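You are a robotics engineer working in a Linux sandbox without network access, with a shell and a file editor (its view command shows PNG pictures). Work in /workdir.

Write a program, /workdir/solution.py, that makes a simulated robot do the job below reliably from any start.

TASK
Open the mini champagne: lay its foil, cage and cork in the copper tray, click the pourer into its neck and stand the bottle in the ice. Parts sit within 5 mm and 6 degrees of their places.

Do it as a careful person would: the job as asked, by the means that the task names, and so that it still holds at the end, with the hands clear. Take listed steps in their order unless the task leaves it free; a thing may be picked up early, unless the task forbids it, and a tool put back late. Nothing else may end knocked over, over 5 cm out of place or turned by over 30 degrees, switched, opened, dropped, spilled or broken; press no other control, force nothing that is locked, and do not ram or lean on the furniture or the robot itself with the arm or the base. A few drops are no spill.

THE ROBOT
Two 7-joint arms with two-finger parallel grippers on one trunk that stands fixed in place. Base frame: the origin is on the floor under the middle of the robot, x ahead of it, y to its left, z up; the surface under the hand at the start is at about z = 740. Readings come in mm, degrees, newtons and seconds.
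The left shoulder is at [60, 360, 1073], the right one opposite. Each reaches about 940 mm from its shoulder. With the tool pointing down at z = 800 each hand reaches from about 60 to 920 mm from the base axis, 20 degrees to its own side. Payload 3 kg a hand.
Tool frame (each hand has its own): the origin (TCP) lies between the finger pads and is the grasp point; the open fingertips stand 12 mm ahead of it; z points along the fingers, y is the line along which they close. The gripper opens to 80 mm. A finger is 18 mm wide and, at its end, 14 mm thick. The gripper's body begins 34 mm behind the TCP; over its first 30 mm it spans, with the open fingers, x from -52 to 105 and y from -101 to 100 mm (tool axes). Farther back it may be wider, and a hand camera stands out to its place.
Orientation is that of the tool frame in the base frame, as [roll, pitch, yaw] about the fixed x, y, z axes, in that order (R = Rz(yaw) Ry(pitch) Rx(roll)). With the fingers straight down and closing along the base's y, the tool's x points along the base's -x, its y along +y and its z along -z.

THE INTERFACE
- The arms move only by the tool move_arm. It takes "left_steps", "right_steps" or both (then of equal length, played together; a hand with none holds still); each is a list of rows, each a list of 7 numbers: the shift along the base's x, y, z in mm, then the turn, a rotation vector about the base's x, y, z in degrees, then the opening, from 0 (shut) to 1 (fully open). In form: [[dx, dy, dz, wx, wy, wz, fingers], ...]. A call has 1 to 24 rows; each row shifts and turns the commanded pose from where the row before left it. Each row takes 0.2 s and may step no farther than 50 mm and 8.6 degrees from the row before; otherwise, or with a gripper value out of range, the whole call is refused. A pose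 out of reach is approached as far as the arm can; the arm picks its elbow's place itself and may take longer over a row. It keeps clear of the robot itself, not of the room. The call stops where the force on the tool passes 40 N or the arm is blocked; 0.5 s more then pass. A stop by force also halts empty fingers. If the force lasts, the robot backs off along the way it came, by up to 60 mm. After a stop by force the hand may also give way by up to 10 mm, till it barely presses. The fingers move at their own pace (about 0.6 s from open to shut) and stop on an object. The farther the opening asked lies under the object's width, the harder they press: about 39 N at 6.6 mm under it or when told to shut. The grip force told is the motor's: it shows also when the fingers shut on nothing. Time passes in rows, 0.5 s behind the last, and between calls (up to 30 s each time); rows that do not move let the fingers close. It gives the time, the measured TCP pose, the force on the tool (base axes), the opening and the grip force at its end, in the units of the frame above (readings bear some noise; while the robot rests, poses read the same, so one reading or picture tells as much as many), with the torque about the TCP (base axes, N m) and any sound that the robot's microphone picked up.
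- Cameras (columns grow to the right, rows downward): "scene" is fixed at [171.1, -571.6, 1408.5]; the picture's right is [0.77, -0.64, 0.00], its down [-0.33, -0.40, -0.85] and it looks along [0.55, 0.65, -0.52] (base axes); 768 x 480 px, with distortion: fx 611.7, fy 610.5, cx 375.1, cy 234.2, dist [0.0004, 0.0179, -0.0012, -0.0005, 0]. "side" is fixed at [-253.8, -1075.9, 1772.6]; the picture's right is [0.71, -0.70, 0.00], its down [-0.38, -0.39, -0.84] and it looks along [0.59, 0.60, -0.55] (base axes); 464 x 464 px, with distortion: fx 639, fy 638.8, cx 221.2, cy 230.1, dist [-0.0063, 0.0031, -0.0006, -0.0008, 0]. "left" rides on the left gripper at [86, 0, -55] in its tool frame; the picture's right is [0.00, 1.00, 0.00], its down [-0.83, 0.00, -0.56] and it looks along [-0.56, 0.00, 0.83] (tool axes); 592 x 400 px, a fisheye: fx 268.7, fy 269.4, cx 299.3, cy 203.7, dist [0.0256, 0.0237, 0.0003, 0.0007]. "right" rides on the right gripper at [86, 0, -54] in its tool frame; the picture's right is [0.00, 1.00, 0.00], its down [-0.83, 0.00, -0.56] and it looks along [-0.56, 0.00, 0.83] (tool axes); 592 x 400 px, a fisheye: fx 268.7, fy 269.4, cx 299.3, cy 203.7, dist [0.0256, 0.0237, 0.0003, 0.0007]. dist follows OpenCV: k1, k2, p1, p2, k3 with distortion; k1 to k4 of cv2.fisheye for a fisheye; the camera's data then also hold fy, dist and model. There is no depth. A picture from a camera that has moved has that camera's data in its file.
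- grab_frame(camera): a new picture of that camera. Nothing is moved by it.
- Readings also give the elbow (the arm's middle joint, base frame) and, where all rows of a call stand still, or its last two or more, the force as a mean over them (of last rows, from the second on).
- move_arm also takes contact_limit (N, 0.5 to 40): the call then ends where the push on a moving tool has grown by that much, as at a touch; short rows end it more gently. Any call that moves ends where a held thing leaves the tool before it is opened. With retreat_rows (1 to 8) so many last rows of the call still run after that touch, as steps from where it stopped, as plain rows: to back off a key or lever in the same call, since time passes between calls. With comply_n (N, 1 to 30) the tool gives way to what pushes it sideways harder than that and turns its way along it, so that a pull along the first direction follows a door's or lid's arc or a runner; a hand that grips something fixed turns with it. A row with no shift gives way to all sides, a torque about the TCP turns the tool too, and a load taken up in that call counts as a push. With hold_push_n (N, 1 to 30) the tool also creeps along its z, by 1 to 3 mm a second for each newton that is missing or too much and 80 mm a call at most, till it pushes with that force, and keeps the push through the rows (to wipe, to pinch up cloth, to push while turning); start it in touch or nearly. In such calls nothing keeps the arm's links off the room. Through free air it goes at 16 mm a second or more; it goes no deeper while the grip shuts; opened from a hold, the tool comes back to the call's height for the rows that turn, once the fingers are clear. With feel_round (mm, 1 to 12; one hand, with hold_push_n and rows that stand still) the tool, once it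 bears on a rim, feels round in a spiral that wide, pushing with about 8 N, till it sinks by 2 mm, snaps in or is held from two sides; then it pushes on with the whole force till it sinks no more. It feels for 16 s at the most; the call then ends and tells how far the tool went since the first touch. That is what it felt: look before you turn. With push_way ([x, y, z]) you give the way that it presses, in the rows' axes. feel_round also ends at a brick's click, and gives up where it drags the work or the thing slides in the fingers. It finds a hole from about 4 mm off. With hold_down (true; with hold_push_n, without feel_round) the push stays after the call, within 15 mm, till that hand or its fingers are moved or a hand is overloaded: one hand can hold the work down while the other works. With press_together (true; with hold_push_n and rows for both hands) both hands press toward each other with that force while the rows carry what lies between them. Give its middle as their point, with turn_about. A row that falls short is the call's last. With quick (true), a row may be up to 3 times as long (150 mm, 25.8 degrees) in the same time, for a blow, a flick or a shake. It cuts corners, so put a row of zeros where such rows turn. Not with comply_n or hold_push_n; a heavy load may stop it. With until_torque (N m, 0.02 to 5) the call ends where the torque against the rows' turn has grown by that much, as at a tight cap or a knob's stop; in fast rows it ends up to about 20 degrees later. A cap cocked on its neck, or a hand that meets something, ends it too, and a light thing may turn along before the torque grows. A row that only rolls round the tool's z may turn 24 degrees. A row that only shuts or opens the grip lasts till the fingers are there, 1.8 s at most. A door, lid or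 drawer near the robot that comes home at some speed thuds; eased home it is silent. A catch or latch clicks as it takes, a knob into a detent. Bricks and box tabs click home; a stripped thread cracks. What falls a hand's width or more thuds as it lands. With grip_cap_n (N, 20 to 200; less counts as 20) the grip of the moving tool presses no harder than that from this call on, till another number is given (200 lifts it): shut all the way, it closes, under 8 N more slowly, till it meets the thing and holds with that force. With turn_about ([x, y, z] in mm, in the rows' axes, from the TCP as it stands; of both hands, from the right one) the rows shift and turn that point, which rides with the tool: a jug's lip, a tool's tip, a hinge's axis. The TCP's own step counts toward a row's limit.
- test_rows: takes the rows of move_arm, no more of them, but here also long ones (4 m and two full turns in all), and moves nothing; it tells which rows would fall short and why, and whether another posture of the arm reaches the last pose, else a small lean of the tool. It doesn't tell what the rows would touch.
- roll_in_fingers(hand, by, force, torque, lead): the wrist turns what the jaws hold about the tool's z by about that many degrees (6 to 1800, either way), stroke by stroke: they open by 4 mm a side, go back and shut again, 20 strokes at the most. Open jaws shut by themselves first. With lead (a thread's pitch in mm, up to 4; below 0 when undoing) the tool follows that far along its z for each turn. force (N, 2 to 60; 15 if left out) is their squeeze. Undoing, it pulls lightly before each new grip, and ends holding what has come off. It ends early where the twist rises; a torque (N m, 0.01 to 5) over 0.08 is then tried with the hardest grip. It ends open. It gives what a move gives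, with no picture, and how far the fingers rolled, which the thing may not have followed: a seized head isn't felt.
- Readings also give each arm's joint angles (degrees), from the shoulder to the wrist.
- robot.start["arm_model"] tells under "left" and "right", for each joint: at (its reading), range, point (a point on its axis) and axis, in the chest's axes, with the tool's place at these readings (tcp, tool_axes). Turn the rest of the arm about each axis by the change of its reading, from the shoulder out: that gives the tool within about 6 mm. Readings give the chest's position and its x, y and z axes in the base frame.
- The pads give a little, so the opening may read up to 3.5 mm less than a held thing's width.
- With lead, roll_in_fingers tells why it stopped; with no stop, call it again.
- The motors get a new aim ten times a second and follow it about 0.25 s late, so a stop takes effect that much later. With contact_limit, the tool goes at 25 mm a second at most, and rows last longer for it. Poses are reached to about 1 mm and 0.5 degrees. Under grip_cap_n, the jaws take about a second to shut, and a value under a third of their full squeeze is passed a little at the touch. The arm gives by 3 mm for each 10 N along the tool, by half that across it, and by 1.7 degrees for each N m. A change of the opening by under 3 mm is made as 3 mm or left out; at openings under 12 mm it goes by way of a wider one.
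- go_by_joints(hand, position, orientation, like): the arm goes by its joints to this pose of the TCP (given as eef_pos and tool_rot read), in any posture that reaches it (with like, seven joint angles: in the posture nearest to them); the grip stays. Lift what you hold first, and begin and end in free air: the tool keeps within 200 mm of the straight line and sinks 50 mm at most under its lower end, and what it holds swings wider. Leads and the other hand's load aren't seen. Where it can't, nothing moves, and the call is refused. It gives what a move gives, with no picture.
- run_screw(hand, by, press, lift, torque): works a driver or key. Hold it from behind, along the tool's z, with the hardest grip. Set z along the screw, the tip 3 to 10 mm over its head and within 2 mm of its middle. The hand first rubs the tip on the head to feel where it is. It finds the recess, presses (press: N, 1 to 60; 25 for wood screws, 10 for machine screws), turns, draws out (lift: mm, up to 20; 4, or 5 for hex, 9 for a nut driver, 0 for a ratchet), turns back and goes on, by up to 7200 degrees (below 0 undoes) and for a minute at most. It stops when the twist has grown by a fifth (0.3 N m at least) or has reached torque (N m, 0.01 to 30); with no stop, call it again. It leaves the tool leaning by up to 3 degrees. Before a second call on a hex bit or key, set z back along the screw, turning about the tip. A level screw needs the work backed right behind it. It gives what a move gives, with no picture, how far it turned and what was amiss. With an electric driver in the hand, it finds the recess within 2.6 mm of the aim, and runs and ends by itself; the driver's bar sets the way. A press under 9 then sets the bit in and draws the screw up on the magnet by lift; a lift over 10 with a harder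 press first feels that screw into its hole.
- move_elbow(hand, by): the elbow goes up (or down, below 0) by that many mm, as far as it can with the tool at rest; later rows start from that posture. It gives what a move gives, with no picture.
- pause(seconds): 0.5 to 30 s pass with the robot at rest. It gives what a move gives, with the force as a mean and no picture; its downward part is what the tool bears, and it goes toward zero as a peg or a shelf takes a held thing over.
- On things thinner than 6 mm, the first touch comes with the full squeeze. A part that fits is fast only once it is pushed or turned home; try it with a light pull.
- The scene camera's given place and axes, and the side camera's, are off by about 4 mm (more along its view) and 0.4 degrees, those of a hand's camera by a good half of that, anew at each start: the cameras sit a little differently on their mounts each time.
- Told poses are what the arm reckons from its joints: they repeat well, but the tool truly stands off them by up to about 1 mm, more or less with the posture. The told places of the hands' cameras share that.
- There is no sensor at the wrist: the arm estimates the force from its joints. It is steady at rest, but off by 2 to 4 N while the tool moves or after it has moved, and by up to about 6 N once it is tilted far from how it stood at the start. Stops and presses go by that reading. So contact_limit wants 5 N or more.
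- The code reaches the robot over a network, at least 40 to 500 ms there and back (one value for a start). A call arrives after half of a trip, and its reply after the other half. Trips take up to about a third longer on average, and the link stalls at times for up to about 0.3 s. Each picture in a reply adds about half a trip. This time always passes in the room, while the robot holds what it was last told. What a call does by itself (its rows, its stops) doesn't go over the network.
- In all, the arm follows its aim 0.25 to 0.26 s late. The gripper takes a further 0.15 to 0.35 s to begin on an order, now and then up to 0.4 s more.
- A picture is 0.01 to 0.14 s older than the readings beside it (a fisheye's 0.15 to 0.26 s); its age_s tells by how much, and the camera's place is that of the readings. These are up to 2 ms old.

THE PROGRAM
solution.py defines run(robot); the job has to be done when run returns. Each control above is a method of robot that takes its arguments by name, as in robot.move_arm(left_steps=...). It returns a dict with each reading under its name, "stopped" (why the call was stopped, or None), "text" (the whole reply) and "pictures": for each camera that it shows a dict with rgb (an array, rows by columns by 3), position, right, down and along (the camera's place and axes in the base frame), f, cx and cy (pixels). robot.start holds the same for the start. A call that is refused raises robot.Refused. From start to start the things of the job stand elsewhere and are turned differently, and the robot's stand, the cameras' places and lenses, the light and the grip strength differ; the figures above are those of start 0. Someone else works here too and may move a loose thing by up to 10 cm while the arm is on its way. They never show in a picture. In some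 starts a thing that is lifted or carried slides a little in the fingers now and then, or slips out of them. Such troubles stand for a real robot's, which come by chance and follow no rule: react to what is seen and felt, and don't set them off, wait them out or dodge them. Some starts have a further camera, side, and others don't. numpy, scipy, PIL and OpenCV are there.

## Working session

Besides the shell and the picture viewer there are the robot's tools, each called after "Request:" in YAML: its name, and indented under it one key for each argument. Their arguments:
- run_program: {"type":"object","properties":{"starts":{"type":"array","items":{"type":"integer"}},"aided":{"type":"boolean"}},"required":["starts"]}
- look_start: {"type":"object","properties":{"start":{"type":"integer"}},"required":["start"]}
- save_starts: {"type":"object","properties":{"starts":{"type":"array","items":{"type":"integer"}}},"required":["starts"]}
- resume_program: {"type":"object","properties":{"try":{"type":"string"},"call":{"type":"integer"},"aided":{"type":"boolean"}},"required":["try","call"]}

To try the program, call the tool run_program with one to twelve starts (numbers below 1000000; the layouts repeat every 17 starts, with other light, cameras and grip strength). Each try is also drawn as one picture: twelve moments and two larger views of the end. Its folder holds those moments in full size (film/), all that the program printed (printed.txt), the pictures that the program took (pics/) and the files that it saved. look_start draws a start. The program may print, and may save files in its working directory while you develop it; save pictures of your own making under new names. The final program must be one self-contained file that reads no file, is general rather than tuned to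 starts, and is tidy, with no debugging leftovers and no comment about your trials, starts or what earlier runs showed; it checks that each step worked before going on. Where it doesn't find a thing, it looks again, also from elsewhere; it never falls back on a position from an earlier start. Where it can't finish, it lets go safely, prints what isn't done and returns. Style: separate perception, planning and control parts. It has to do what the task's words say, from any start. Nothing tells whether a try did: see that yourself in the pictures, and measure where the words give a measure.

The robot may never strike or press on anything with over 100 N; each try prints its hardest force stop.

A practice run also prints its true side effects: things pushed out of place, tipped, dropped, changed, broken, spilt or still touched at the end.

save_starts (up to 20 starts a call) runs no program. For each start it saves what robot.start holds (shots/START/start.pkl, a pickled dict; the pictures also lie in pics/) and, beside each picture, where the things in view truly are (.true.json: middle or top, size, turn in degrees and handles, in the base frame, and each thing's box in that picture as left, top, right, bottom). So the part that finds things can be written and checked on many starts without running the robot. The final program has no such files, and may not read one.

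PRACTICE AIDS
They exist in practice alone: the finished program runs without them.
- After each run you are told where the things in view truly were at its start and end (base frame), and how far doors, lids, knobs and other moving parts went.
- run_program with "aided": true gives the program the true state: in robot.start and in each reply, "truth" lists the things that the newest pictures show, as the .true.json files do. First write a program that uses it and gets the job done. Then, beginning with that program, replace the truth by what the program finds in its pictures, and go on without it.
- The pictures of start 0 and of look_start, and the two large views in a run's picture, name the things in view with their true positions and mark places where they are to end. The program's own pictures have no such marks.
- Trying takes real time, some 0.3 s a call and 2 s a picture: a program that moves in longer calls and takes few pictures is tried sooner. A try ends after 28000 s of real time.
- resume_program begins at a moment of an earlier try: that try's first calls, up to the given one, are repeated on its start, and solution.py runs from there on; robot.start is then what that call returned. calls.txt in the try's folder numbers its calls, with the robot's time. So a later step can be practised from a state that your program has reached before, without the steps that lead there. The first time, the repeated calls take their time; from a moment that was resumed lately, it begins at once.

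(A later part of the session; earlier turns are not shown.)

```bash
cd /workdir && sed -n 300,547p src/c_see.py
```

```text
        for a, b, angle in zip(corners[3::4], np.roll(corners, -4, 0)[::4], angles[3::4]):
            track += [(*point, 0, angle) for point in np.linspace(a, b, int(np.linalg.norm(b - a) / 7))[1:-1]]
        self.normals = towards(np.array(track)[:, 3])
        self.track = np.array(track)[:, :3] + TRAY.corner * self.normals
        marks = {('ice', 1): self.pivot + 46 * RING[::4] + 88 * UP, ('ice', 0): self.pivot + 74 * RING[::6] + 96 * UP,
                 ('dark', 1): lattice((30, 70, 110), (-52, 0, 52), (TRAY.floor,)),
                 ('copper', 1): (self.track - 2 * self.normals + 12 * UP)[::4],
                 ('dark', 0): (self.track + 20 * self.normals)[1::8], ('copper', 0): (self.track + 12 * self.normals + 9 * UP)[::8]}
        self.marks = [(point, PAINTS.index(paint), wanted) for (paint, wanted), points in marks.items() for point in points]

    probes = EdgedAppearance.probes

    def outline(self, pose, eye):
        eye, edges = pose.local(eye), []
        for track, normals, sections in ((self.track, self.normals, self.rim), (self.pivot, RING, self.wall)):
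            for section, sign in zip(map(np.array, sections), (1, -1)):
                points = track + section[:, :1, None] * normals + section[:, 1:, None] * UP
                lean = np.arctan2(np.sum((points - eye) * normals, -1), eye[2] - points[..., 2])
                points = points[np.argmax(sign * lean, 0), np.arange(len(normals))]
                seen = drum(59 if track is self.track else 50, 0, 96, x=TRAY.bucket_x).entry(eye, unit(points - eye))
                keep = (seen > np.linalg.norm(points - eye, axis=1)) | (points[:, 2] > 80)
                edges.append((points[keep], np.cross(UP, normals)[keep], sign * normals[keep], np.zeros(keep.sum(), int)))
        return tuple(map(np.concatenate, zip(*edges)))

    def guesses(self, views):
        ice = sum(view.read(AREA[:, None] + 46 * RING[::4] + 88 * UP, PAINTS.index('ice'))[0].sum(1) for view in views)
        return (Pose(AREA[np.argsort(-ice)[:30], None], about(UP, HEADINGS)) @ Pose(-self.pivot)).flat()


def leaflet_appearance():
    """The leaflet's light, printed face against the table; the origin is under its lower edge."""
    half, slope = LEAFLET.half_width, LEAFLET.slope
    edges = edge((-half, 0, 3), (half, 0, 3), -slope, 'light', 7)
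    for side in (-half, half):
        edges += edge((side, 0, 3), side * EX + 3 * UP + 150 * slope, np.sign(side) * EX, 'light', 7)
    face = [(x * EX + up * slope, PAINTS.index('busy'), 1) for x, up in lattice(np.linspace(-170, 170, 6), (50, 130, 210))]
    return EdgedAppearance(edges, (0, 0, 0), 11, face)


@cache
def appearance_of(shape, above=0.0):
    return TrayAppearance() if shape is TRAY else leaflet_appearance() if shape is LEAFLET else RoundAppearance(shape, above)


def plain_surface(view, seeds):
    """For each point of AREA: 1 if the view shows the plain surface that the seeds lie on, -1 if not, 0 if hidden."""
    level = np.log(blurred(view.image, 1.2) + 0.02)
    plain = (np.hypot(*np.gradient(level.mean(2))) < 0.02) & (np.ptp(level, axis=2) < 0.16)
    _, patches = cv2.connectedComponents(cv2.erode(plain.astype(np.uint8), np.ones((3, 3))), connectivity=4)
    points = np.vstack([seeds, AREA])
    pixels = view.project(points)
    shown, (u, v) = view.shows(points, pixels), view.index(pixels)
    patch, level = patches[v, u] * shown, level[v, u].mean(-1)
    sown = np.flatnonzero(patch[:len(seeds)])
    if len(sown) < 8:
        return np.zeros(len(AREA))
    unusual = np.abs(level - np.median(level[sown]))
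    same = np.isin(patch, patch[sown][unusual[sown] < 0.15]) & (unusual < 0.45)
    return np.where(same, 1, -1 * shown)[len(seeds):]


def label_evidence(pose, view):
    """For each degree round the bottle: above zero where the view shows the label, below where it shows glass."""
    normals = towards(np.arange(360.0))
    points = pose.place((BOTTLE.radius * normals[:, None] + np.outer(LABEL_HEIGHTS, UP)).reshape(-1, 3))
    label, shown = (a.reshape(360, -1) for a in view.read(points, PAINTS.index('label')))
    eye = pose.local(view.eye)
    face_on = ramp(normals @ unit(eye * (1, 1, 0)) - BOTTLE.radius / np.hypot(*eye[:2]), 0.25, 0.7)
    return face_on * np.sum(2 * label - shown, 1) * np.hypot(*eye[:2]) / np.linalg.norm(eye) ** 2


def resting_poses(shape, middles, ground):
    """The ways in which a loose part may rest with its middle over these points: a stack for each way."""
    lying = about(UP, HEADINGS[::2]) @ about(EY, 90)
    return [shape.resting(middles[:, None], axes, ground[:, None]).flat() for axes in (np.eye(3)[None], HEAD_DOWN[None], lying)]


class Scene:
    """What is known of the things and of the table."""
    FOUND = 0.45    # the least match at which a thing counts as seen

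    def __init__(self):
        self.poses = {}     # of the things that stand by themselves
        self.bases = {FOIL: BOTTLE, CAGE: BOTTLE, CORK: BOTTLE, POURER: STAND}
        self.sightings = {}
        self.label = np.zeros(360)
        self.bare = np.zeros(len(AREA))

    def whole(self, thing):
        return self.bases.get(thing, thing)

    def pose(self, thing):
        base = self.whole(thing)
        return self.poses[base] @ Pose(UP * SEATS.get((thing, base), 0))

    def shape(self, thing):
        return dressed(thing, tuple(part for part, base in self.bases.items() if base is thing))

    def solids(self, *without):
        things = [t for t in (*self.poses, *self.bases) if self.whole(t) in self.poses and not {t, self.whole(t)} & {*without}]
        return [solid.moved(self.pose(thing)) for thing in things for solid in thing.solids]

    def put(self, thing, pose):
        """Notes that a thing has come to stand somewhere else."""
        self.take(thing)
        self.poses[thing] = pose

    def take(self, thing):
        self.sightings.pop(self.whole(thing), None)
        self.bases.pop(thing, None)
        self.poses.pop(thing, None)

    def seat(self, part, base):
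        self.take(part)
        self.bases[part] = base

    def settled(self, shape, pose):
        """The pose at which a thing comes to rest that is let go at this one."""
        if shape in (TRAY, LEAFLET, STAND):
            return Pose((*pose.at[:2], TABLE), about(UP, pose.yaw))
        tilt, tilts = angle_between(pose.z, UP), np.array((0, 180, *shape.tilts))
        rest = tilts[np.argmin(np.abs(tilts - tilt) + 15 * (tilts % 180 == 0))]
        centre = shape.middle(pose) if rest % 180 else pose.at + pose.z * shape.length * (rest > 0)
        return shape.resting(centre, about(unit(np.cross(UP, pose.z)), rest - tilt) @ pose.axes, self.ground(centre[None])[0])

    def misplacement(self, thing):
        """How far the farther end of a thing is from where it belongs in the tray."""
        ends = np.outer((0, thing.length), UP)
        return level_distance(self.pose(thing).place(ends), (self.pose(TRAY) @ IN_TRAY[thing]).place(ends)).max() + 50 * (
            self.pose(thing).z @ IN_TRAY[thing].z < 0.9)

    def ground(self, points):
        """The height of what a part would rest on at these points."""
        local = self.poses[TRAY].local(points)
        in_tray = np.all(np.abs(local[:, :2]) < TRAY.half, axis=1)
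        off = level_distance(local, (TRAY.bucket_x, 0, 0))
        return TABLE + np.select([off < TRAY.well_radius - 8, off < TRAY.bucket_radius - 8, in_tray], [TRAY.well_floor, TRAY.ice, TRAY.floor])

    def room(self, without):
        """For each point of AREA: how far it is from the table's edge and from anything else on the table."""
        bare = binary_closing(self.bare.reshape(len(AREA_X), -1) > 0, iterations=1).ravel()
        room = distance_transform_edt(bare.reshape(len(AREA_X), -1)).ravel() * CELL
        for solid in self.solids(without):
            room = np.minimum(room, solid.distance(AREA + 10 * UP))
        return room

    def map_table(self, view):
        tray = appearance_of(TRAY)
        seeds = self.poses[TRAY].place(tray.track + 30 * tray.normals)
        self.bare += plain_surface(view.behind(self.solids()), seeds)
        for thing, pose in self.poses.items():
            footprint = np.min([solid.distance(pose.local(AREA)) for solid in thing.solids], axis=0)
            self.bare[footprint < 18] = 1

    def in_sight(self, thing, view):
        view = view.behind(self.solids(thing))
        return appearance_of(self.shape(thing)).share_shown(self.poses[thing], view) > 0.55

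    def refine(self, thing, pose, views, above=0.0):
        if thing in (TRAY, LEAFLET):
            spread = (4, 4, 0.7, 0.1, 0.1, 2)
        elif thing in (BOTTLE, STAND):
            spread = (4, 4, 0.7, 0.4, 0.4, 0.001)
        else:
            spread = (4, 4, 0.7, 0.5, 0.5, 0.001) if abs(pose.z[2]) > 0.7 else (4, 4, 0.7, 0.001, 8, 8)
        frame = np.eye(3) if abs(pose.z[2]) > 0.7 else about(UP, bearing(pose.z))
        return appearance_of(self.shape(thing), above).fit(pose, views, spread, frame)

    def confirm(self, thing, view):
        """Measures a thing at about its known place. False if it is not there."""
        appearance, known = appearance_of(self.shape(thing)), self.settled(thing, self.poses[thing])
        view = view.behind(self.solids(thing))
        swing = 4 if thing in (TRAY, LEAFLET) else 20 if abs(known.z[2]) < 0.7 else 0
        pose, match = appearance.search(known.shifted(lattice(*[(0, -5, 5, -10, 10)] * 2, [0])), [view], 5, swing)
        if match < self.FOUND:
            return False
        pose, _ = self.refine(thing, pose, [view])
        earlier = self.sightings.get(thing, [])[-2:] if pose.near(known, 5, 12) else []
        if earlier:
            pose, _ = self.refine(thing, known, earlier + [view])
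        self.note(thing, pose, earlier + [view])
        return True

    def note(self, thing, pose, views):
        known = self.poses.get(thing)
        moved = known is None or not pose.near(known, 6, 5)
        if thing is TRAY and known is not None and moved:
            for other in [t for t in IN_TRAY if t in self.poses and self.ground(self.poses[t].at[None])[0] > TABLE]:
                self.put(other, pose @ known.inverse() @ self.poses[other])
        if thing is BOTTLE:
            self.label = self.label * (not moved) + sum(label_evidence(pose, view) for view in views[-1 if not moved else 0:])
            stripe = ramp(np.abs(wrap(np.arange(360) - LABEL_BEARING)), LABEL_SPAN / 2 + 2, LABEL_SPAN / 2 - 2)
            score = np.array([self.label @ np.roll(stripe, shift) for shift in range(360)])
            best = towards(np.arange(360.0)[score > score.max() - 0.01 * np.ptp(score) - 1e-9])
            shift = int(np.rint(bearing(best.sum(0))))
            pose, self.label = pose @ Pose(axes=about(UP, shift)), np.roll(self.label, -shift)
        else:
            pose = self.settled(thing, pose)
        self.poses[thing], self.sightings[thing] = pose, views

    def find(self, thing, views):
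        """Looks for a thing anywhere in the views. False if it is not seen."""
        appearance = appearance_of(self.shape(thing))
        clear = [view.behind(self.solids(thing, TRAY), blank=True).behind(self.solids(thing)) for view in views]
        if thing is TRAY:
            ways = [(appearance.guesses(views), 10)]
        elif thing is LEAFLET:
            around = AREA[::2][np.abs(level_distance(AREA[::2], self.poses[TRAY].at) - 205) < 125]
            around = around[np.rint(around[:, 0] / CELL) % 2 == 0]
            facing = bearing(around - self.poses[TRAY].at)[:, None] - 90 + np.arange(-60, 61, 8)
            ways = [(Pose(around[:, None], about(UP, facing)).flat(), 8)]
        elif thing in (BOTTLE, STAND):
            ways = [(Pose(AREA), 0)]
        else:
            middles = (AREA[:, None] + lattice(*[(0, CELL / 2)] * 2, [0])).reshape(-1, 3)
            ground = self.ground(middles)
            probes = middles[:, None] + (ground[:, None] - TABLE + np.array([14, 30]))[..., None] * UP
            paint = PAINTS.index(thing.paints[-1])
            likely = np.argsort(-sum(view.read(probes, paint)[0].max(1) for view in clear))[:600]
            ways = list(zip(resting_poses(thing, middles[likely], ground[likely]), (0, 0, 20)))
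        found = []
        for guesses, swing in ways:
            pose, match = appearance.search(guesses, clear, 22 if thing is LEAFLET else CELL, swing)
            if match > self.FOUND:
                pose, support = self.refine(thing, pose, clear)
                if support > 0.4:
                    found.append((support + appearance.match(pose[None], clear)[0], pose))
        if found:
            self.note(thing, max(found, key=lambda way: way[0])[1], [view.behind(self.solids(thing)) for view in views])
        return bool(found)

    def is_seated(self, part, base, view):
        """Whether the view shows a part on this base rather than the base without it."""
        others = tuple(other for other, under in self.bases.items() if under is base and other is not part)
        view, above = view.behind(self.solids(base, part)), SEATS[part, base] - 3
        on, off = (appearance_of(dressed(base, parts), above).match(self.poses[base][None], [view])[0] for parts in (others + (part,), others))
        return on > off

    def in_hand(self, shape, held, tool, view):
        """The pose in the tool's frame at which the view shows a held thing, or None."""
        appearance, view = appearance_of(shape), view.behind(self.solids())
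        slides = lattice(np.arange(-6, 7, 3), np.arange(-12, 13, 3), np.arange(-30, 31, 7.5))
        guesses = tool @ Pose(np.outer(slides[:, 0], EX) + np.outer(slides[:, 1], UP), about(EY, slides[:, 2])) @ held
        match = appearance.match(guesses, [view])
        if match.max() < self.FOUND:
            return None
        guess = guesses[np.argmax(match - 0.1 * np.linalg.norm(slides / (12, 12, 30), axis=1))]
        return tool.inverse() @ appearance.fit(guess, [view], (3, 0.7, 3, 0.7, 3, 0.7), tool.axes)[0]
```

```bash
cd /workdir && sed -n 1,310p src/d_plan.py
```

```text
# ======================================================================================
# Planning
# ======================================================================================

LEAST_GAP = 2.5         # between the hand and anything that it is not to touch
ROOMY_GAP = 14.0        # more room than this gains nothing
SWING_GAP = 30.0        # while the arm swings by its joints
FAR = 35.0              # distances are not worked out beyond this
ROW_SHIFT, ROW_TURN = 35.0, 7.0
SPINS = Pose(axes=about(UP, HEADINGS))

# No camera watches the room beside the robot, so the arms stay out of it. There is least room on
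# the left, where the elbow is therefore carried inside its shoulder.
SIDES = [box((160, 375, 1360), (1500, 1500, 2500)), box((140, 425, 900), (400, 1500, 1360)),
         box((-900, 525, 0), (1500, 1500, 2500)), box((-900, -1500, 0), (1500, -780, 2500))]
ELBOW_SWING = {'left': 0.4, 'right': 0.0}     # sine of its angle off the vertical


class NoWay(Exception):
    """No motion was found that is in reach and clear of everything."""


class Arm:
    """Kinematics of one arm, for stacks of joint angles."""

    def __init__(self, start, side):
        model = start['arm_model'][side]
        chest = Pose(start['chest position'], np.array(start['chest axes']).T)
        self.side = side
        self.zero = np.array(model['at'])
        self.low, self.high = np.array(model['range']).T
        self.points = chest.place(np.array(model['point']))
        self.axes = unit(np.array(model['axis']) @ chest.axes.T)
        self.tool = chest @ Pose(model['tcp'], Rotation.from_matrix(np.array(model['tool_axes']).T).as_matrix())
        self.shoulder = self.points[0]
        self.inward = -np.sign(self.shoulder[1])
        self.cross = np.cross(np.eye(3), self.axes[:, None])
        self.swing = ELBOW_SWING[side]

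    def forward(self, joints):
        """The tool's pose, and a point and the axis of each joint."""
        angle = np.radians(joints - self.zero)[..., None, None]
        spins = np.eye(3) + np.sin(angle) * self.cross + (1 - np.cos(angle)) * (self.cross @ self.cross)
        shifts = self.points - (spins @ self.points[..., None])[..., 0]
        rot, at = np.eye(3), np.zeros(3)
        points, axes = [], []
        for i in range(7):
            at, rot = at + (rot @ shifts[..., i, :, None])[..., 0], rot @ spins[..., i, :, :]
            points.append(at + rot @ self.points[i])
            axes.append(rot @ self.axes[i])
        return Pose(at, rot) @ self.tool, np.stack(points, -2), np.stack(axes, -2)

    def approach(self, joints, goal, rounds, swing=None):
        """Joint angles that put the tool at `goal`, and by how far they miss it."""
        for _ in range(rounds):
            tool, points, axes = self.forward(joints)
            miss = np.concatenate([goal.at - tool.at, 3.5 * turn_of(goal.axes @ np.swapaxes(tool.axes, -1, -2))], -1)
            slopes = np.concatenate([np.cross(axes, tool.at[..., None, :] - points), 200 * axes], -1)
            inverse = slopes @ np.linalg.inv(np.swapaxes(slopes, -1, -2) @ slopes + 30 * np.eye(6))
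            step = (inverse @ miss[..., None])[..., 0]
            if swing is not None:
                elbow, wrist = points[..., 3, :] - self.shoulder, unit(points[..., 5, :] - self.shoulder)
                inward = self.inward * unit(np.cross(UP, wrist))
                pull = np.sum(np.cross(axes, elbow[..., None, :]) * inward[..., None, :], -1) * (np.arange(7) < 3)
                pull = pull - (inverse @ (np.swapaxes(slopes, -1, -2) @ pull[..., None]))[..., 0]
                lack = swing * np.linalg.norm(np.cross(elbow, wrist), axis=-1) - np.sum(elbow * inward, -1)
                step = step + pull * (lack / (np.sum(pull * pull, -1) + 5000))[..., None]
            step = np.degrees(step)
            joints = joints + step * 20 / np.maximum(np.abs(step).max(-1, keepdims=True), 20)
            joints = np.clip(joints, self.low, self.high)
        return joints, np.linalg.norm(miss, axis=-1)

    def near(self, joints, goal):
        """The posture for a goal that is nearest to the given one, with the elbow in its usual place."""
        return self.approach(self.approach(joints, goal, 22, self.swing)[0], goal, 4)[0]

    def solve(self, goals):
        """A natural posture for each goal, and its strain (infinite if out of reach)."""
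        joints = np.tile([70 * self.swing, 35, -70 * self.swing, 100, 0, 60, 0], (len(goals), 1))
        now = self.forward(joints[0])[0]
        swing = wrap(bearing(goals.at - 200 * goals.z - self.shoulder) - bearing(now.at - self.shoulder))
        joints[:, 0] += swing * self.axes[0, 2]
        now, _, axes = self.forward(joints)
        middle = (self.low[6] + self.high[6]) / 2
        roll = np.sum(turn_of(goals.axes @ np.swapaxes(now.axes, -1, -2)) * axes[:, 6], -1)
        joints[:, 6] = middle + 0.8 * wrap(roll - middle)
        joints, miss = self.approach(self.near(joints, goals), goals, 1)
        return joints, np.where(miss < 1, self.strain(joints), np.inf)

    def track(self, joints, path):
        """The postures that rows along `path` lead to, and the worst strain among them."""
        postures, worst = [], 0.0
        for goal in path:
            reached, miss = self.approach(joints, goal, 4)
            worst = max(worst, self.strain(reached))
            if miss > 1.5 or np.abs(reached - joints).max() > 25 or worst == np.inf:
                return None, np.inf
            postures.append(joints := reached)
        return np.array(postures), worst

    def strain(self, joints):
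        """Zero for an easy posture; grows near the joints' ends and at full stretch."""
        low, high = self.low.copy(), self.high.copy()
        low[3], high[5] = 28.0, 150.0
        room = np.minimum(joints - low, high - joints)
        return np.where(room.min(-1) < 7, np.inf, np.sum(np.maximum(1 - room / 28, 0) ** 2, -1))

    def links(self, joints):
        """Balls that cover the arm from the elbow to the wrist: centres and radii."""
        tool, points, axes = self.forward(joints)
        elbow, wrist, along, across = points[..., 3, :], points[..., 5, :], axes[..., 4, :], axes[..., 5, :]
        back = along * np.sign(np.sum(along * (elbow - wrist), -1, keepdims=True))
        balls = [(elbow + 58 * axes[..., 3, :], 60), (elbow - 58 * axes[..., 3, :], 60),
                 (points[..., 2, :] * 0.8 + self.shoulder * 0.2, 65), (wrist + 300 * back, 65), (wrist + 215 * back, 62),
                 (wrist + 150 * back - 70 * across, 45), (wrist + 80 * back - 80 * across, 45),
                 (wrist - 70 * across, 60), (wrist, 58), (tool.at - 215 * tool.z, 52)]
        return np.stack([centre for centre, _ in balls], -2), np.array([radius for _, radius in balls], float)

    def solids(self, joints, width):
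        centres, radii = self.links(joints)
        return hand_solids(self.forward(joints)[0], width) + [ball(*pair) for pair in zip(centres, radii)]


def clearance(solids, tools, skin, floor=TABLE - 1.5):
    """The least distance from the solids and the table to points that ride with each of the tool poses."""
    points = tools.place(skin)
    low, high = points.min(1), points.max(1)
    least = np.minimum(low[:, 2] - floor, FAR)
    for solid in solids:
        bottom, top = solid.bounds()
        near = (np.maximum(low - top, bottom - high).max(1) < least) & (least > 0)
        if near.any():
            least[near] = np.minimum(least[near], solid.distance(points[near]).min(1))
    return least


BODY_SKIN = np.concatenate([solid.skin(9 if solid.bounds()[1][2] > -60 else 15) for solid in HAND_BODY])
BODY_SKIN = BODY_SKIN[np.min([solid.distance(BODY_SKIN) for solid in HAND_BODY], axis=0) > -0.5]
FINGER_ROOM = 5.0       # fingers need less room than the rest: they work next to things


@cache
def finger_skin(width):
    return np.concatenate([solid.skin(9) for solid in fingers(width)])


def hand_gap(solids, tools, width):
    """How much room the hand has at each of these poses."""
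    if len(tools) > 200:
        return np.concatenate([hand_gap(solids, tools[i:i + 200], width) for i in range(0, len(tools), 200)])
    finger_gap = clearance(solids, tools, finger_skin(width))
    return np.minimum(clearance(solids, tools, BODY_SKIN), finger_gap + FINGER_ROOM * (finger_gap >= LEAST_GAP))


def crowding(gap):
    return np.where(gap < LEAST_GAP, np.inf, 2 * np.maximum(1 - gap / ROOMY_GAP, 0) ** 2)


def sweep(a, b, long_way=False, shift=ROW_SHIFT):
    """Poses from a to b that turn about the vertical and tilt about the closing line."""
    spin = wrap(bearing(b.axes[:, 1]) - bearing(a.axes[:, 1]))
    spin -= 360 * np.sign(spin) * long_way
    rest = turn_of((about(UP, spin) @ a.axes).T @ b.axes)
    rows = max(np.linalg.norm(b.at - a.at) / shift, (abs(spin) + np.linalg.norm(rest)) / ROW_TURN)
    if rows < 1e-4:
        return []
    share = np.linspace(0, 1, int(np.ceil(rows)) + 1)[1:]
    return list(Pose(a.at + np.outer(share, b.at - a.at), about(UP, share * spin) @ a.axes @ turn(np.outer(share, rest))))


def at_least(pose, height):
    return pose.shifted(UP * max(height - pose.at[2], 0))


def backed(tool, by):
    return tool.shifted(-by * tool.z)


@dataclass(frozen=True)
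class Grip:
    """How a thing is taken and carried."""
    spots: tuple        # height on its axis and offset of the TCP towards the hand, the best first
    opening: float
    squeezes: tuple     # the next is used when the fingers have slid off
    lift: float         # how far it is raised before it is carried off
    standoff: float = 50.0
    tilts: tuple = tuple(np.arange(-180, 180, 7.5))

    @cache
    def holds(self, shape):
        """The poses that the thing may have in the tool's frame, and the cost of each."""
        poses, costs = [], []
        for rank, (height, offset) in enumerate(self.spots):
            for tilt in self.tilts:
                grasp = Pose((-offset * np.sign(tilt), 0, height), hand_frame(0, tilt))[None]
                pads = grasp.place(finger_skin(width_across(shape, height)))[0]
                fits = np.min(level_distance(pads, 0) - np.interp(pads[:, 2], shape.heights, shape.radii, 0, 0)) > -1
                gap = clearance(shape.solids, grasp, BODY_SKIN, -np.inf)[0]
                if fits and gap > LEAST_GAP and (20 < abs(tilt) < 160 or not offset):
                    poses.append(grasp.inverse())
                    costs.append(0.1 * rank + crowding(2 * gap) / 4)
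        return join(poses), np.array(costs)


def width_across(shape, height):
    return 2 * shape.radius_at(height + np.linspace(-7, 7, 8)).max()


GENTLE, FIRM = (20, 26, 32, 200), (200,)
GRIPS = {FOIL: Grip(((33, 0), (28, 0)), 54, GENTLE, 58), CAGE: Grip(((29, 0), (29, 4)), 47, FIRM, 50),
         CORK: Grip(((26, 0), (26, 4), (2, 0), (2, 9)), 42, FIRM, 40), POURER: Grip(((38, 0), (28, 3)), 43, FIRM, 40),
         BOTTLE: Grip(((176, 0),), 54, FIRM, 10, standoff=70)}
BODY_GRIP = Grip(((83, 3),), FULL_OPENING, FIRM, 5, standoff=75, tilts=(-90,))


@dataclass
class Load:
    """A thing in the hand."""
    shape: Round
    held: Pose      # in the tool's frame
    grip: Grip
    base: Round = None      # what it was taken off

    def gap(self, solids, tools):
        heights = np.linspace(0, self.shape.length, 3 + int(self.shape.length // 12))
        rings = np.concatenate([RING[::5] * self.shape.radius_at(h) + UP * h for h in heights])
        return clearance(solids, tools, self.held.place(rings), floor=TABLE - ROOMY_GAP)

    def solids(self, tool):
        return [solid.moved(tool @ self.held) for solid in self.shape.solids]


@dataclass(eq=False)
class Goal:
    """The poses at which a thing may be put, in the frame of the thing `anchor` (or of the robot)."""
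    places: Pose
    costs: np.ndarray   # for each place, and for each of SPINS by which the thing is turned off it
    rise: float         # from how far above it the thing is lowered
    anchor: object = None
    leans: tuple = ()   # ways in which it may be let go leaning: angles across and along the closing line


@dataclass
class Transfer:
    """How a thing is taken for the way to a goal."""
    load: Load
    goal: Goal
    pick: Pose
    posture: np.ndarray     # of the arm as it waits and looks before the pick
    cost: float


def travel(first, last):
    """The cost of going from one posture to another; a wrist that has to flip over makes it dear."""
    return np.sum(((last - first) / (300, 300, 300, 300, 150, 300, 280)) ** 2, -1)


def leant(tools, shape, places, lean):
    """Tool poses that tip a standing thing over the edge of its lower end."""
    along = unit(tools.axes[..., 1] * (1, 1, 0))
    way = unit(lean[0] * np.cross(along, UP) + lean[1] * along)
    end = 0 if places.flat().z[0, 2] > 0 else -1
    pivot = places.at + places.z * shape.heights[end] + shape.radii[end] * way
    return Pose(pivot, turn(np.cross(UP, way) * np.hypot(*lean))) @ tools.shifted(-pivot)


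class Planner:
    """Finds motions for one arm among the given solids."""

    def __init__(self, arm, solids, frames=None):
        self.arm, self.solids, self.frames = arm, solids, frames or {}

    def places(self, goal):
        return self.frames.get(goal.anchor, Pose()) @ goal.places

    def arm_gap(self, postures):
        centres, radii = self.arm.links(postures)
        gaps = [centres[..., 2] - TABLE] + [solid.distance(centres) for solid in self.solids]
        return (np.min(gaps, axis=0) - radii).min(-1)

    def outreach(self, postures):
        """How deep the arm reaches into the room at the robot's sides."""
        centres, radii = self.arm.links(postures)
        return np.max([radii - side.distance(centres) for side in SIDES], axis=(0, -1))

    def rate(self, tools, width):
        """The cost of each tool pose, and a posture for it."""
        cost, postures = np.full(len(tools), np.inf), np.zeros((len(tools), 7))
        free = np.linalg.norm(backed(tools, 207).at - self.arm.shoulder, axis=1) < 820
        if free.any():
            cost[free] = crowding(hand_gap(self.solids, tools[free], width))
        free = np.isfinite(cost)
        if free.any():
            postures[free], strain = self.arm.solve(tools[free])
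            cost[free] += strain + crowding(self.arm_gap(postures[free]) / 2)
            cost[free] += crowding(LEAST_GAP - self.outreach(postures[free]) / 4)
        return cost, postures

    def follow(self, joints, path, width, load=None, spare=0.0):
        """The cost of a path from this posture, and the posture at its end."""
        if not path:
            return 0.0, joints
        postures, cost = self.arm.track(joints, path)
        if postures is None:
            return np.inf, None
        tools = join(path)
        gap = min(hand_gap(self.solids, tools, width).min(), self.arm_gap(postures).min() / 2)
        if load:
            gap = min(gap, load.gap(self.solids, tools).min())
        if self.outreach(postures).max() > max(self.outreach(joints), 0):
```

```bash
cd /workdir && sed -n 310,590p src/d_plan.py
```

```text
        if self.outreach(postures).max() > max(self.outreach(joints), 0):
            return np.inf, None
        return cost + crowding(gap - spare), postures[-1]

    def route(self, joints, start, goal, width, load=None):
        """The lowest good way through the air: its cost, its poses and the posture at its end."""
        best = np.inf, None, None
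        spin = wrap(bearing(goal.axes[:, 1]) - bearing(start.axes[:, 1]))
        low, high = sorted((start.at[2], goal.at[2]))
        for long_way in (False, True)[:1 + (abs(spin) > 50)]:
            for height in (low, (low + high) / 2, high, high + 40, high + 100, high + 170):
                a, b = at_least(start, height), at_least(goal, height)
                path = sweep(start, a) + sweep(a, b, long_way) + sweep(b, goal)
                cost, posture = self.follow(joints, path, width, load, spare=1.5)
                cost += (height - low) / 400 + long_way * 0.3
                if cost < best[0]:
                    best = cost, path, posture
                if best[0] < (height - low) / 400 + 0.5:
                    return best
        return best

    def swing_clear(self, joints, goal, width):
        """Whether the arm can go straight by its joints from one posture to the other."""
        postures = np.linspace(joints, goal, 3 + int(np.abs(goal - joints).max() / 4))
        tools, outreach = self.arm.forward(postures)[0], self.outreach(postures)
        straight = np.linspace(tools.at[0], tools.at[-1], len(postures))
        return (np.linalg.norm(tools.at - straight, axis=1).max() < 170 and tools.at[:, 2].min() > straight[:, 2].min() - 35
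                and outreach.max() < max(outreach[0] + 1, 0)
                and self.arm_gap(postures).min() > SWING_GAP and hand_gap(self.solids, tools, width).min() > SWING_GAP)

    def swings(self, first, last, width, choices):
        """Postures by which the arm can swing from one posture to the other, or None; so many stops between are tried."""
        if self.swing_clear(first, last, width):
            return [last]
        chance = np.random.default_rng(0)
        stops = first + chance.uniform(-0.1, 1.1, (1500, 1)) * (last - first) + chance.normal(0, (30, 15, 8, 15, 20, 15, 15), (1500, 7))
        stops += chance.normal(0, 25, (1500, 1)) * (1, 0, -1, 0, 0, 0, 0)
        stops = stops[np.isfinite(self.arm.strain(stops)) & (self.outreach(stops) < max(self.outreach(first), 0))]
        stops = stops[np.argsort(np.linalg.norm(stops - first, axis=1) + np.linalg.norm(stops - last, axis=1))]
        early, late = [], []
        for stop in stops[:choices]:
            leaves, arrives = self.swing_clear(first, stop, width), self.swing_clear(stop, last, width)
            if leaves and arrives:
                return [stop, last]
            for a, b in [(stop, b) for b in late[:8] if leaves] + [(a, stop) for a in early[:8] if arrives]:
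                if self.swing_clear(a, b, width):
                    return [a, b, last]
            early += [stop] * int(leaves)
            late += [stop] * int(arrives)

    def ways_out(self, joints, width):
        """Paths from this posture into free air, each with the posture at its end."""
        tool = self.arm.forward(joints)[0]
        home = unit((self.arm.shoulder - tool.at) * (1, 1, 0))
        for height, back in ((220, 0), (280, 0), (280, 70), (160, 0), (340, 70), (220, 100), (340, 150), (280, -70), (0, 0)):
            high = at_least(tool, TABLE + height)
            end = high.shifted(back * home)
            if hand_gap(self.solids, end[None], width)[0] > SWING_GAP:
                for path in (sweep(tool, high) + sweep(high, end), sweep(tool, end)):
                    cost, posture = self.follow(joints, path, width)
                    if cost < np.inf and self.arm_gap(posture) > SWING_GAP:
                        yield path, posture
                        break

    def journey(self, joints, posture, width):
        """How an empty hand gets into a posture: legs that are lists of poses, or postures to swing to."""
        if self.arm.swing and joints[1] < 1:
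            # The elbow is behind the shoulder; it comes over the top while the arm is turned inward.
            stops = [np.array([*arm, 0, 70, joints[6]]) for arm in ((-15, -20, 78, 128), (80, 3, -5, 124))]
            if all(self.swing_clear(a, b, width) for a, b in zip([joints] + stops, stops)):
                return stops + self.journey(stops[-1], posture, width)
        start, goal = self.arm.forward(joints)[0], self.arm.forward(posture)[0]
        cost, path, reached = self.route(joints, start, goal, width)
        if cost < 2.5 and np.abs(reached - posture).max() < 20:
            return [path]
        pairs = list(product(*[islice(self.ways_out(end, width), 3) for end in (joints, posture)]))
        for choices in (0, 500):
            for (leaving, first), (arriving, last) in pairs[::4] if choices else pairs:
                if stops := self.swings(first, last, width, choices):
                    return [leaving, *stops, arriving[-2::-1] + [goal]]
        if path is None:
            raise NoWay(f'the {self.arm.side} arm has no clear way')
        return [path]

    def stations(self, tools, width):
        """Costs and postures for tool poses by thing, by spin about the thing's axis and by hold.

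        Where the thing lies on its side, only the spins with a level closing line count.
        """
        slant = np.abs(tools.axes[..., 2, 1])
        level = (slant < slant.min(1, keepdims=True) + 0.02) & (tools.z[..., 2] < 0.05)
        costs, postures = np.full(level.shape, np.inf), np.zeros(level.shape + (7,))
        costs[level], postures[level] = self.rate(tools[level], width)
        costs += 0.5 * (1 + tools.z[..., 2])
        if self.arm.side == 'left':     # it comes from its own side and leaves the middle to the right arm
            costs += 3 * (1 - tools.z @ towards(-55))
        return costs, postures

    def pickings(self, things, held, width):
        tools = things[:, None, None] @ SPINS[:, None] @ held.inverse()
        return tools, *self.stations(tools, width)

    def placings(self, shape, held, goal, width):
        """Tool poses, costs and postures at a goal, by place and lean, by spin and by hold; and the place of each."""
        places = self.places(goal)[:, None, None]
        level = places @ SPINS[:, None] @ held.inverse()
        variants = [level] + [leant(level, shape, places, lean) for lean in goal.leans]
        tools = Pose(np.concatenate([v.at for v in variants]), np.concatenate([v.axes for v in variants]))
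        leaning = np.repeat([0] + [0.2 + np.hypot(*lean) / 14 for lean in goal.leans], len(places))
        foot = (CAMERA.inverse() @ held).at - goal.rise * (tools.axes @ CAMERA.axes)[..., 2, :]
        unseen = angle_between(unit(foot), UP) > 42
        costs, postures = self.stations(tools, width)
        return tools, costs + leaning[:, None, None] + 1.5 * unseen, postures, np.tile(np.arange(len(places)), len(variants))

    def onward(self, shape, grip, things, goal):
        """For each pose of a thing and each of SPINS: the cost of bringing it from there to the goal."""
        held, hold_costs = grip.holds(shape)
        picking = self.pickings(things, held, grip.opening)[1]
        usable, count = np.isfinite(picking).any((0, 1)), len(HEADINGS)
        if not usable.any():
            return np.full((len(things), count), np.inf)
        _, placing, _, sites = self.placings(shape, held[usable], goal, grip.opening)
        after = np.array([np.min(placing + np.roll(goal.costs[sites], spin, 1)[..., None], (0, 1)) for spin in range(count)])
        picking = (picking + hold_costs)[..., usable]
        return np.array([np.min(np.roll(picking, -spin, 1) + after, (1, 2)) for spin in range(count)]).T

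    def carriage(self, joints, start, place, load, rise):
        """The cost of carrying a load to a place and leaving it there, and the way to above that place."""
        width, above = load.grip.opening, place.shifted(rise * UP)
        cost, path, joints = self.route(joints, start, above, width, load)
        for leg in (sweep(above, place, shift=20), sweep(place, backed(place, load.grip.standoff), shift=20)):
            if cost < np.inf:
                more, joints = self.follow(joints, leg, width)
                cost = max(cost, more)
        return cost, path

    def transfer(self, shape, pose, grip, goal):
        """The best way to take a thing for this goal, or None."""
        held, hold_costs = grip.holds(shape)
        picks, pick_costs, postures = (a[0] for a in self.pickings(pose[None], held, grip.opening))
        for hold in np.flatnonzero(np.isfinite(pick_costs).any(0)):
            shut = finger_skin(width_across(shape, held[hold].inverse().at[2]) + 2)
            pick_costs[clearance(self.solids, picks[:, hold], shut) < 0, hold] = np.inf
        usable = np.flatnonzero(np.isfinite(pick_costs).any(0))
        if not len(usable):
            return None
        places, place_costs, end_postures, sites = self.placings(shape, held[usable], goal, grip.opening)
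        spin, hold = np.nonzero(np.isfinite(pick_costs))
        site, end_spin, end_hold = np.nonzero(np.isfinite(place_costs))
        i, j = np.nonzero(hold[:, None] == usable[end_hold])
        picks, places = picks[spin, hold], places[site, end_spin, end_hold]
        costs = (pick_costs[spin, hold] + hold_costs[hold])[i] + place_costs[site, end_spin, end_hold][j]
        costs += travel(postures[spin, hold][i], end_postures[site, end_spin, end_hold][j])
        costs += goal.costs[sites[site[j]], end_spin[j] - spin[i]]
        best, tried = None, {}
        for k in np.argsort(costs)[:np.isfinite(costs).sum()]:
            if sum(tried.values()) >= 60 or (best and (costs[k] > best.cost - 0.3 or sum(tried.values()) >= 16)):
                break
            ends = ('pick', i[k]), ('place', j[k])
            if any(tried.get(end, 0) >= 2 for end in ends):
                continue
            tried.update({end: tried.get(end, 0) + 1 for end in ends})
            pick, posture, load = picks[i[k]], postures[spin[i[k]], hold[i[k]]], Load(shape, held[hold[i[k]]], grip)
            lifted = pick.shifted(grip.lift * UP)
            reach_cost, waiting = self.follow(posture, sweep(pick, backed(pick, grip.standoff), shift=17), grip.opening)
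            lift_cost, raised = self.follow(posture, sweep(pick, lifted), grip.opening)
            if reach_cost + lift_cost < np.inf:
                cost = costs[k] + max(reach_cost, lift_cost, self.carriage(raised, lifted, places[j[k]], load, goal.rise)[0]) / 2
                if cost < (best.cost if best else np.inf):
                    best = Transfer(replace(load, held=pick.inverse() @ pose), goal, pick, waiting, cost)
        return best

    def delivery(self, joints, tool, load, goal):
        """Where the held thing is to be let go, in the goal's frame, and the way to above there."""
        places, costs, postures, sites = self.placings(load.shape, load.held[None], goal, load.grip.opening)
        places, costs = places.flat(), (costs + goal.costs[sites, :, None] + travel(joints, postures)).ravel()
        best = np.inf, None, None
        for k in np.argsort(costs)[:min(np.isfinite(costs).sum(), 14)]:
            if costs[k] < best[0] - 0.3:
                cost, path = self.carriage(joints, tool, places[k], load, goal.rise)
                best = min(best, (costs[k] + cost / 2, places[k] @ load.held, path), key=lambda way: way[0])
        if best[0] == np.inf:
            raise NoWay(f'there is no clear way to put down the {load.shape.name}')
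        return self.frames.get(goal.anchor, Pose()).inverse() @ best[1], best[2]

    def lookout(self, target, distance, used):
        """A posture from which the camera sees the target, away from the camera places already used."""
        headings, tilts = lattice(HEADINGS[::2], (-10, -35, -60)).T
        axes = hand_frame(headings, tilts) @ CAMERA.axes
        cameras = Pose(target - distance * axes[..., 2], axes)
        costs, postures = self.rate(cameras @ CAMERA.inverse(), FULL_OPENING)
        for solid in self.solids:
            costs += 3 * np.array([solid.entry(camera.at, camera.z) < distance - 30 for camera in cameras])
        for eye in used:
            costs += 2 * ramp(np.linalg.norm(cameras.at - eye, axis=1), distance / 2, 0)
        costs += (1 + cameras.z[:, 2]) * 2
        if costs.min() == np.inf:
            raise NoWay('there is no place to look from')
        return postures[costs.argmin()]


def spread_out(costs, count, apart):
    """The indices of the cheapest points of AREA that lie at least `apart` from each other."""
    costs, chosen = costs.copy(), []
    while len(chosen) < count and costs.min() < np.inf:
        chosen.append(costs.argmin())
        costs[level_distance(AREA, AREA[chosen[-1]]) < apart] = np.inf
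    return np.array(chosen, int)


def shortfall(value, wanted, scale):
    return np.maximum((wanted - value) / scale, 0) ** 2


def free_spin(places, costs, rise, anchor=None):
    return Goal(places, np.zeros((len(places), len(HEADINGS))) + np.reshape(costs, (-1, 1)), rise, anchor)


def work_goal(scene, shoulder):
    """Where the bottle may be opened: in easy reach of the arm at `shoulder`, and out of that arm's ways."""
    reach = level_distance(AREA, shoulder)
    costs = shortfall(-reach, -690, 60) + shortfall(reach, 520, 60) + level_distance(AREA, scene.pose(BOTTLE).at) / 400
    for site in [scene.pose(POURER).at] + [(scene.pose(TRAY) @ place).at for place in IN_TRAY.values()]:
        way = (site - shoulder) * (1, 1, 0)
        nearest = shoulder + np.outer(np.clip((AREA - shoulder) @ way / (way @ way), 0, 1), way)
        aside = level_distance(AREA, nearest) * np.sign(np.cross(way, AREA - shoulder)[:, 2])
        costs += shortfall(aside, 180, 60)
    room = scene.room(BOTTLE)
    costs += np.where(room < 45, np.inf, shortfall(room, 70, 30))
    spots = spread_out(costs, 16, 25)
    return free_spin(Pose(AREA[spots]), costs[spots], BODY_GRIP.lift)


def staging_spots(scene, thing, near, shoulder, others):
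    """Free spots of the table at which a thing may be set down to be taken in another way."""
    reach, room = level_distance(AREA, shoulder), scene.room(thing)
    costs = shortfall(-reach, -640, 60) + shortfall(reach, 500, 60) + level_distance(AREA, near) / 500
    costs += np.where(room < 50, np.inf, shortfall(room, 110, 40))
    costs += shortfall(np.min([solid.distance(AREA + 60 * UP) for solid in others], axis=0), 150, 50)
    in_place = thing is BOTTLE and room[level_distance(AREA, near).argmin()] > 35
    return [near * (1, 1, 0) + TABLE * UP] * int(in_place) + list(AREA[spread_out(costs, 3, 70)])


def rest_goal(shape, spots):
    """Any way of putting a thing down at these spots."""
    ways = [np.eye(3)[None]] + [HEAD_DOWN[None], about(UP, HEADINGS) @ about(EY, 90)] * (shape.name != BOTTLE.name)
    return free_spin(join([shape.resting(spot, axes, TABLE) for spot in spots for axes in ways]), 0, 15)


def tray_goal(thing, keep_yaw):
    costs = np.where(HEADINGS == 0, 0, np.inf if keep_yaw else 0)[None]
    if thing is BOTTLE:
        return Goal(IN_TRAY[thing][None], costs, TRAY.bucket_top - TRAY.well_floor + 14, TRAY)
    return Goal(IN_TRAY[thing][None], costs, TRAY.bucket_top + 4, TRAY, tuple((0, lean) for lean in (-6, 6, -12, 12, -18, 18)))


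NECK_GOAL = free_spin(Pose(UP * SEATS[POURER, BOTTLE])[None], 0, 30, BOTTLE)


def plan_transfer(planner, shape, pose, grip, goal, spots):
    """The next move that brings a thing towards its goal: directly, or by standing or laying it on the table first."""
    best = planner.transfer(shape, pose, grip, replace(goal, leans=()))
    if goal.leans and (best is None or best.cost > 1.5):
        best = planner.transfer(shape, pose, grip, goal) or best
    if best:
        return replace(best, goal=goal)
    upright = planner.places(goal).axes[0]
    for spot in spots:
        standing = shape.resting(spot, upright[None], TABLE)
        stand = Goal(standing, planner.onward(shape, grip, standing, goal), 10 if shape.name == BOTTLE.name else 25)
        if np.isinf(goal.costs).any():
            stand.costs += (wrap(HEADINGS) / 70) ** 2
        if pose.z @ upright[:, 2] < 0.7:
            stand.leans = tuple((lean, 0) for lean in (-8, 8, -16, 16, -23, 23))
        if best := shape is not POURER and planner.transfer(shape, pose, grip, stand):
            return best
        lying = about(UP, HEADINGS) @ about(EY, 90)
        settled = shape.resting(spot, about(UP, HEADINGS) @ about(EY, shape.tilts[0]), TABLE)
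        later = planner.onward(shape, grip, settled, goal if shape is POURER else stand).min(1)
        if best := planner.transfer(shape, pose, grip, free_spin(shape.resting(spot, lying, TABLE), later, 25)):
            return best
```

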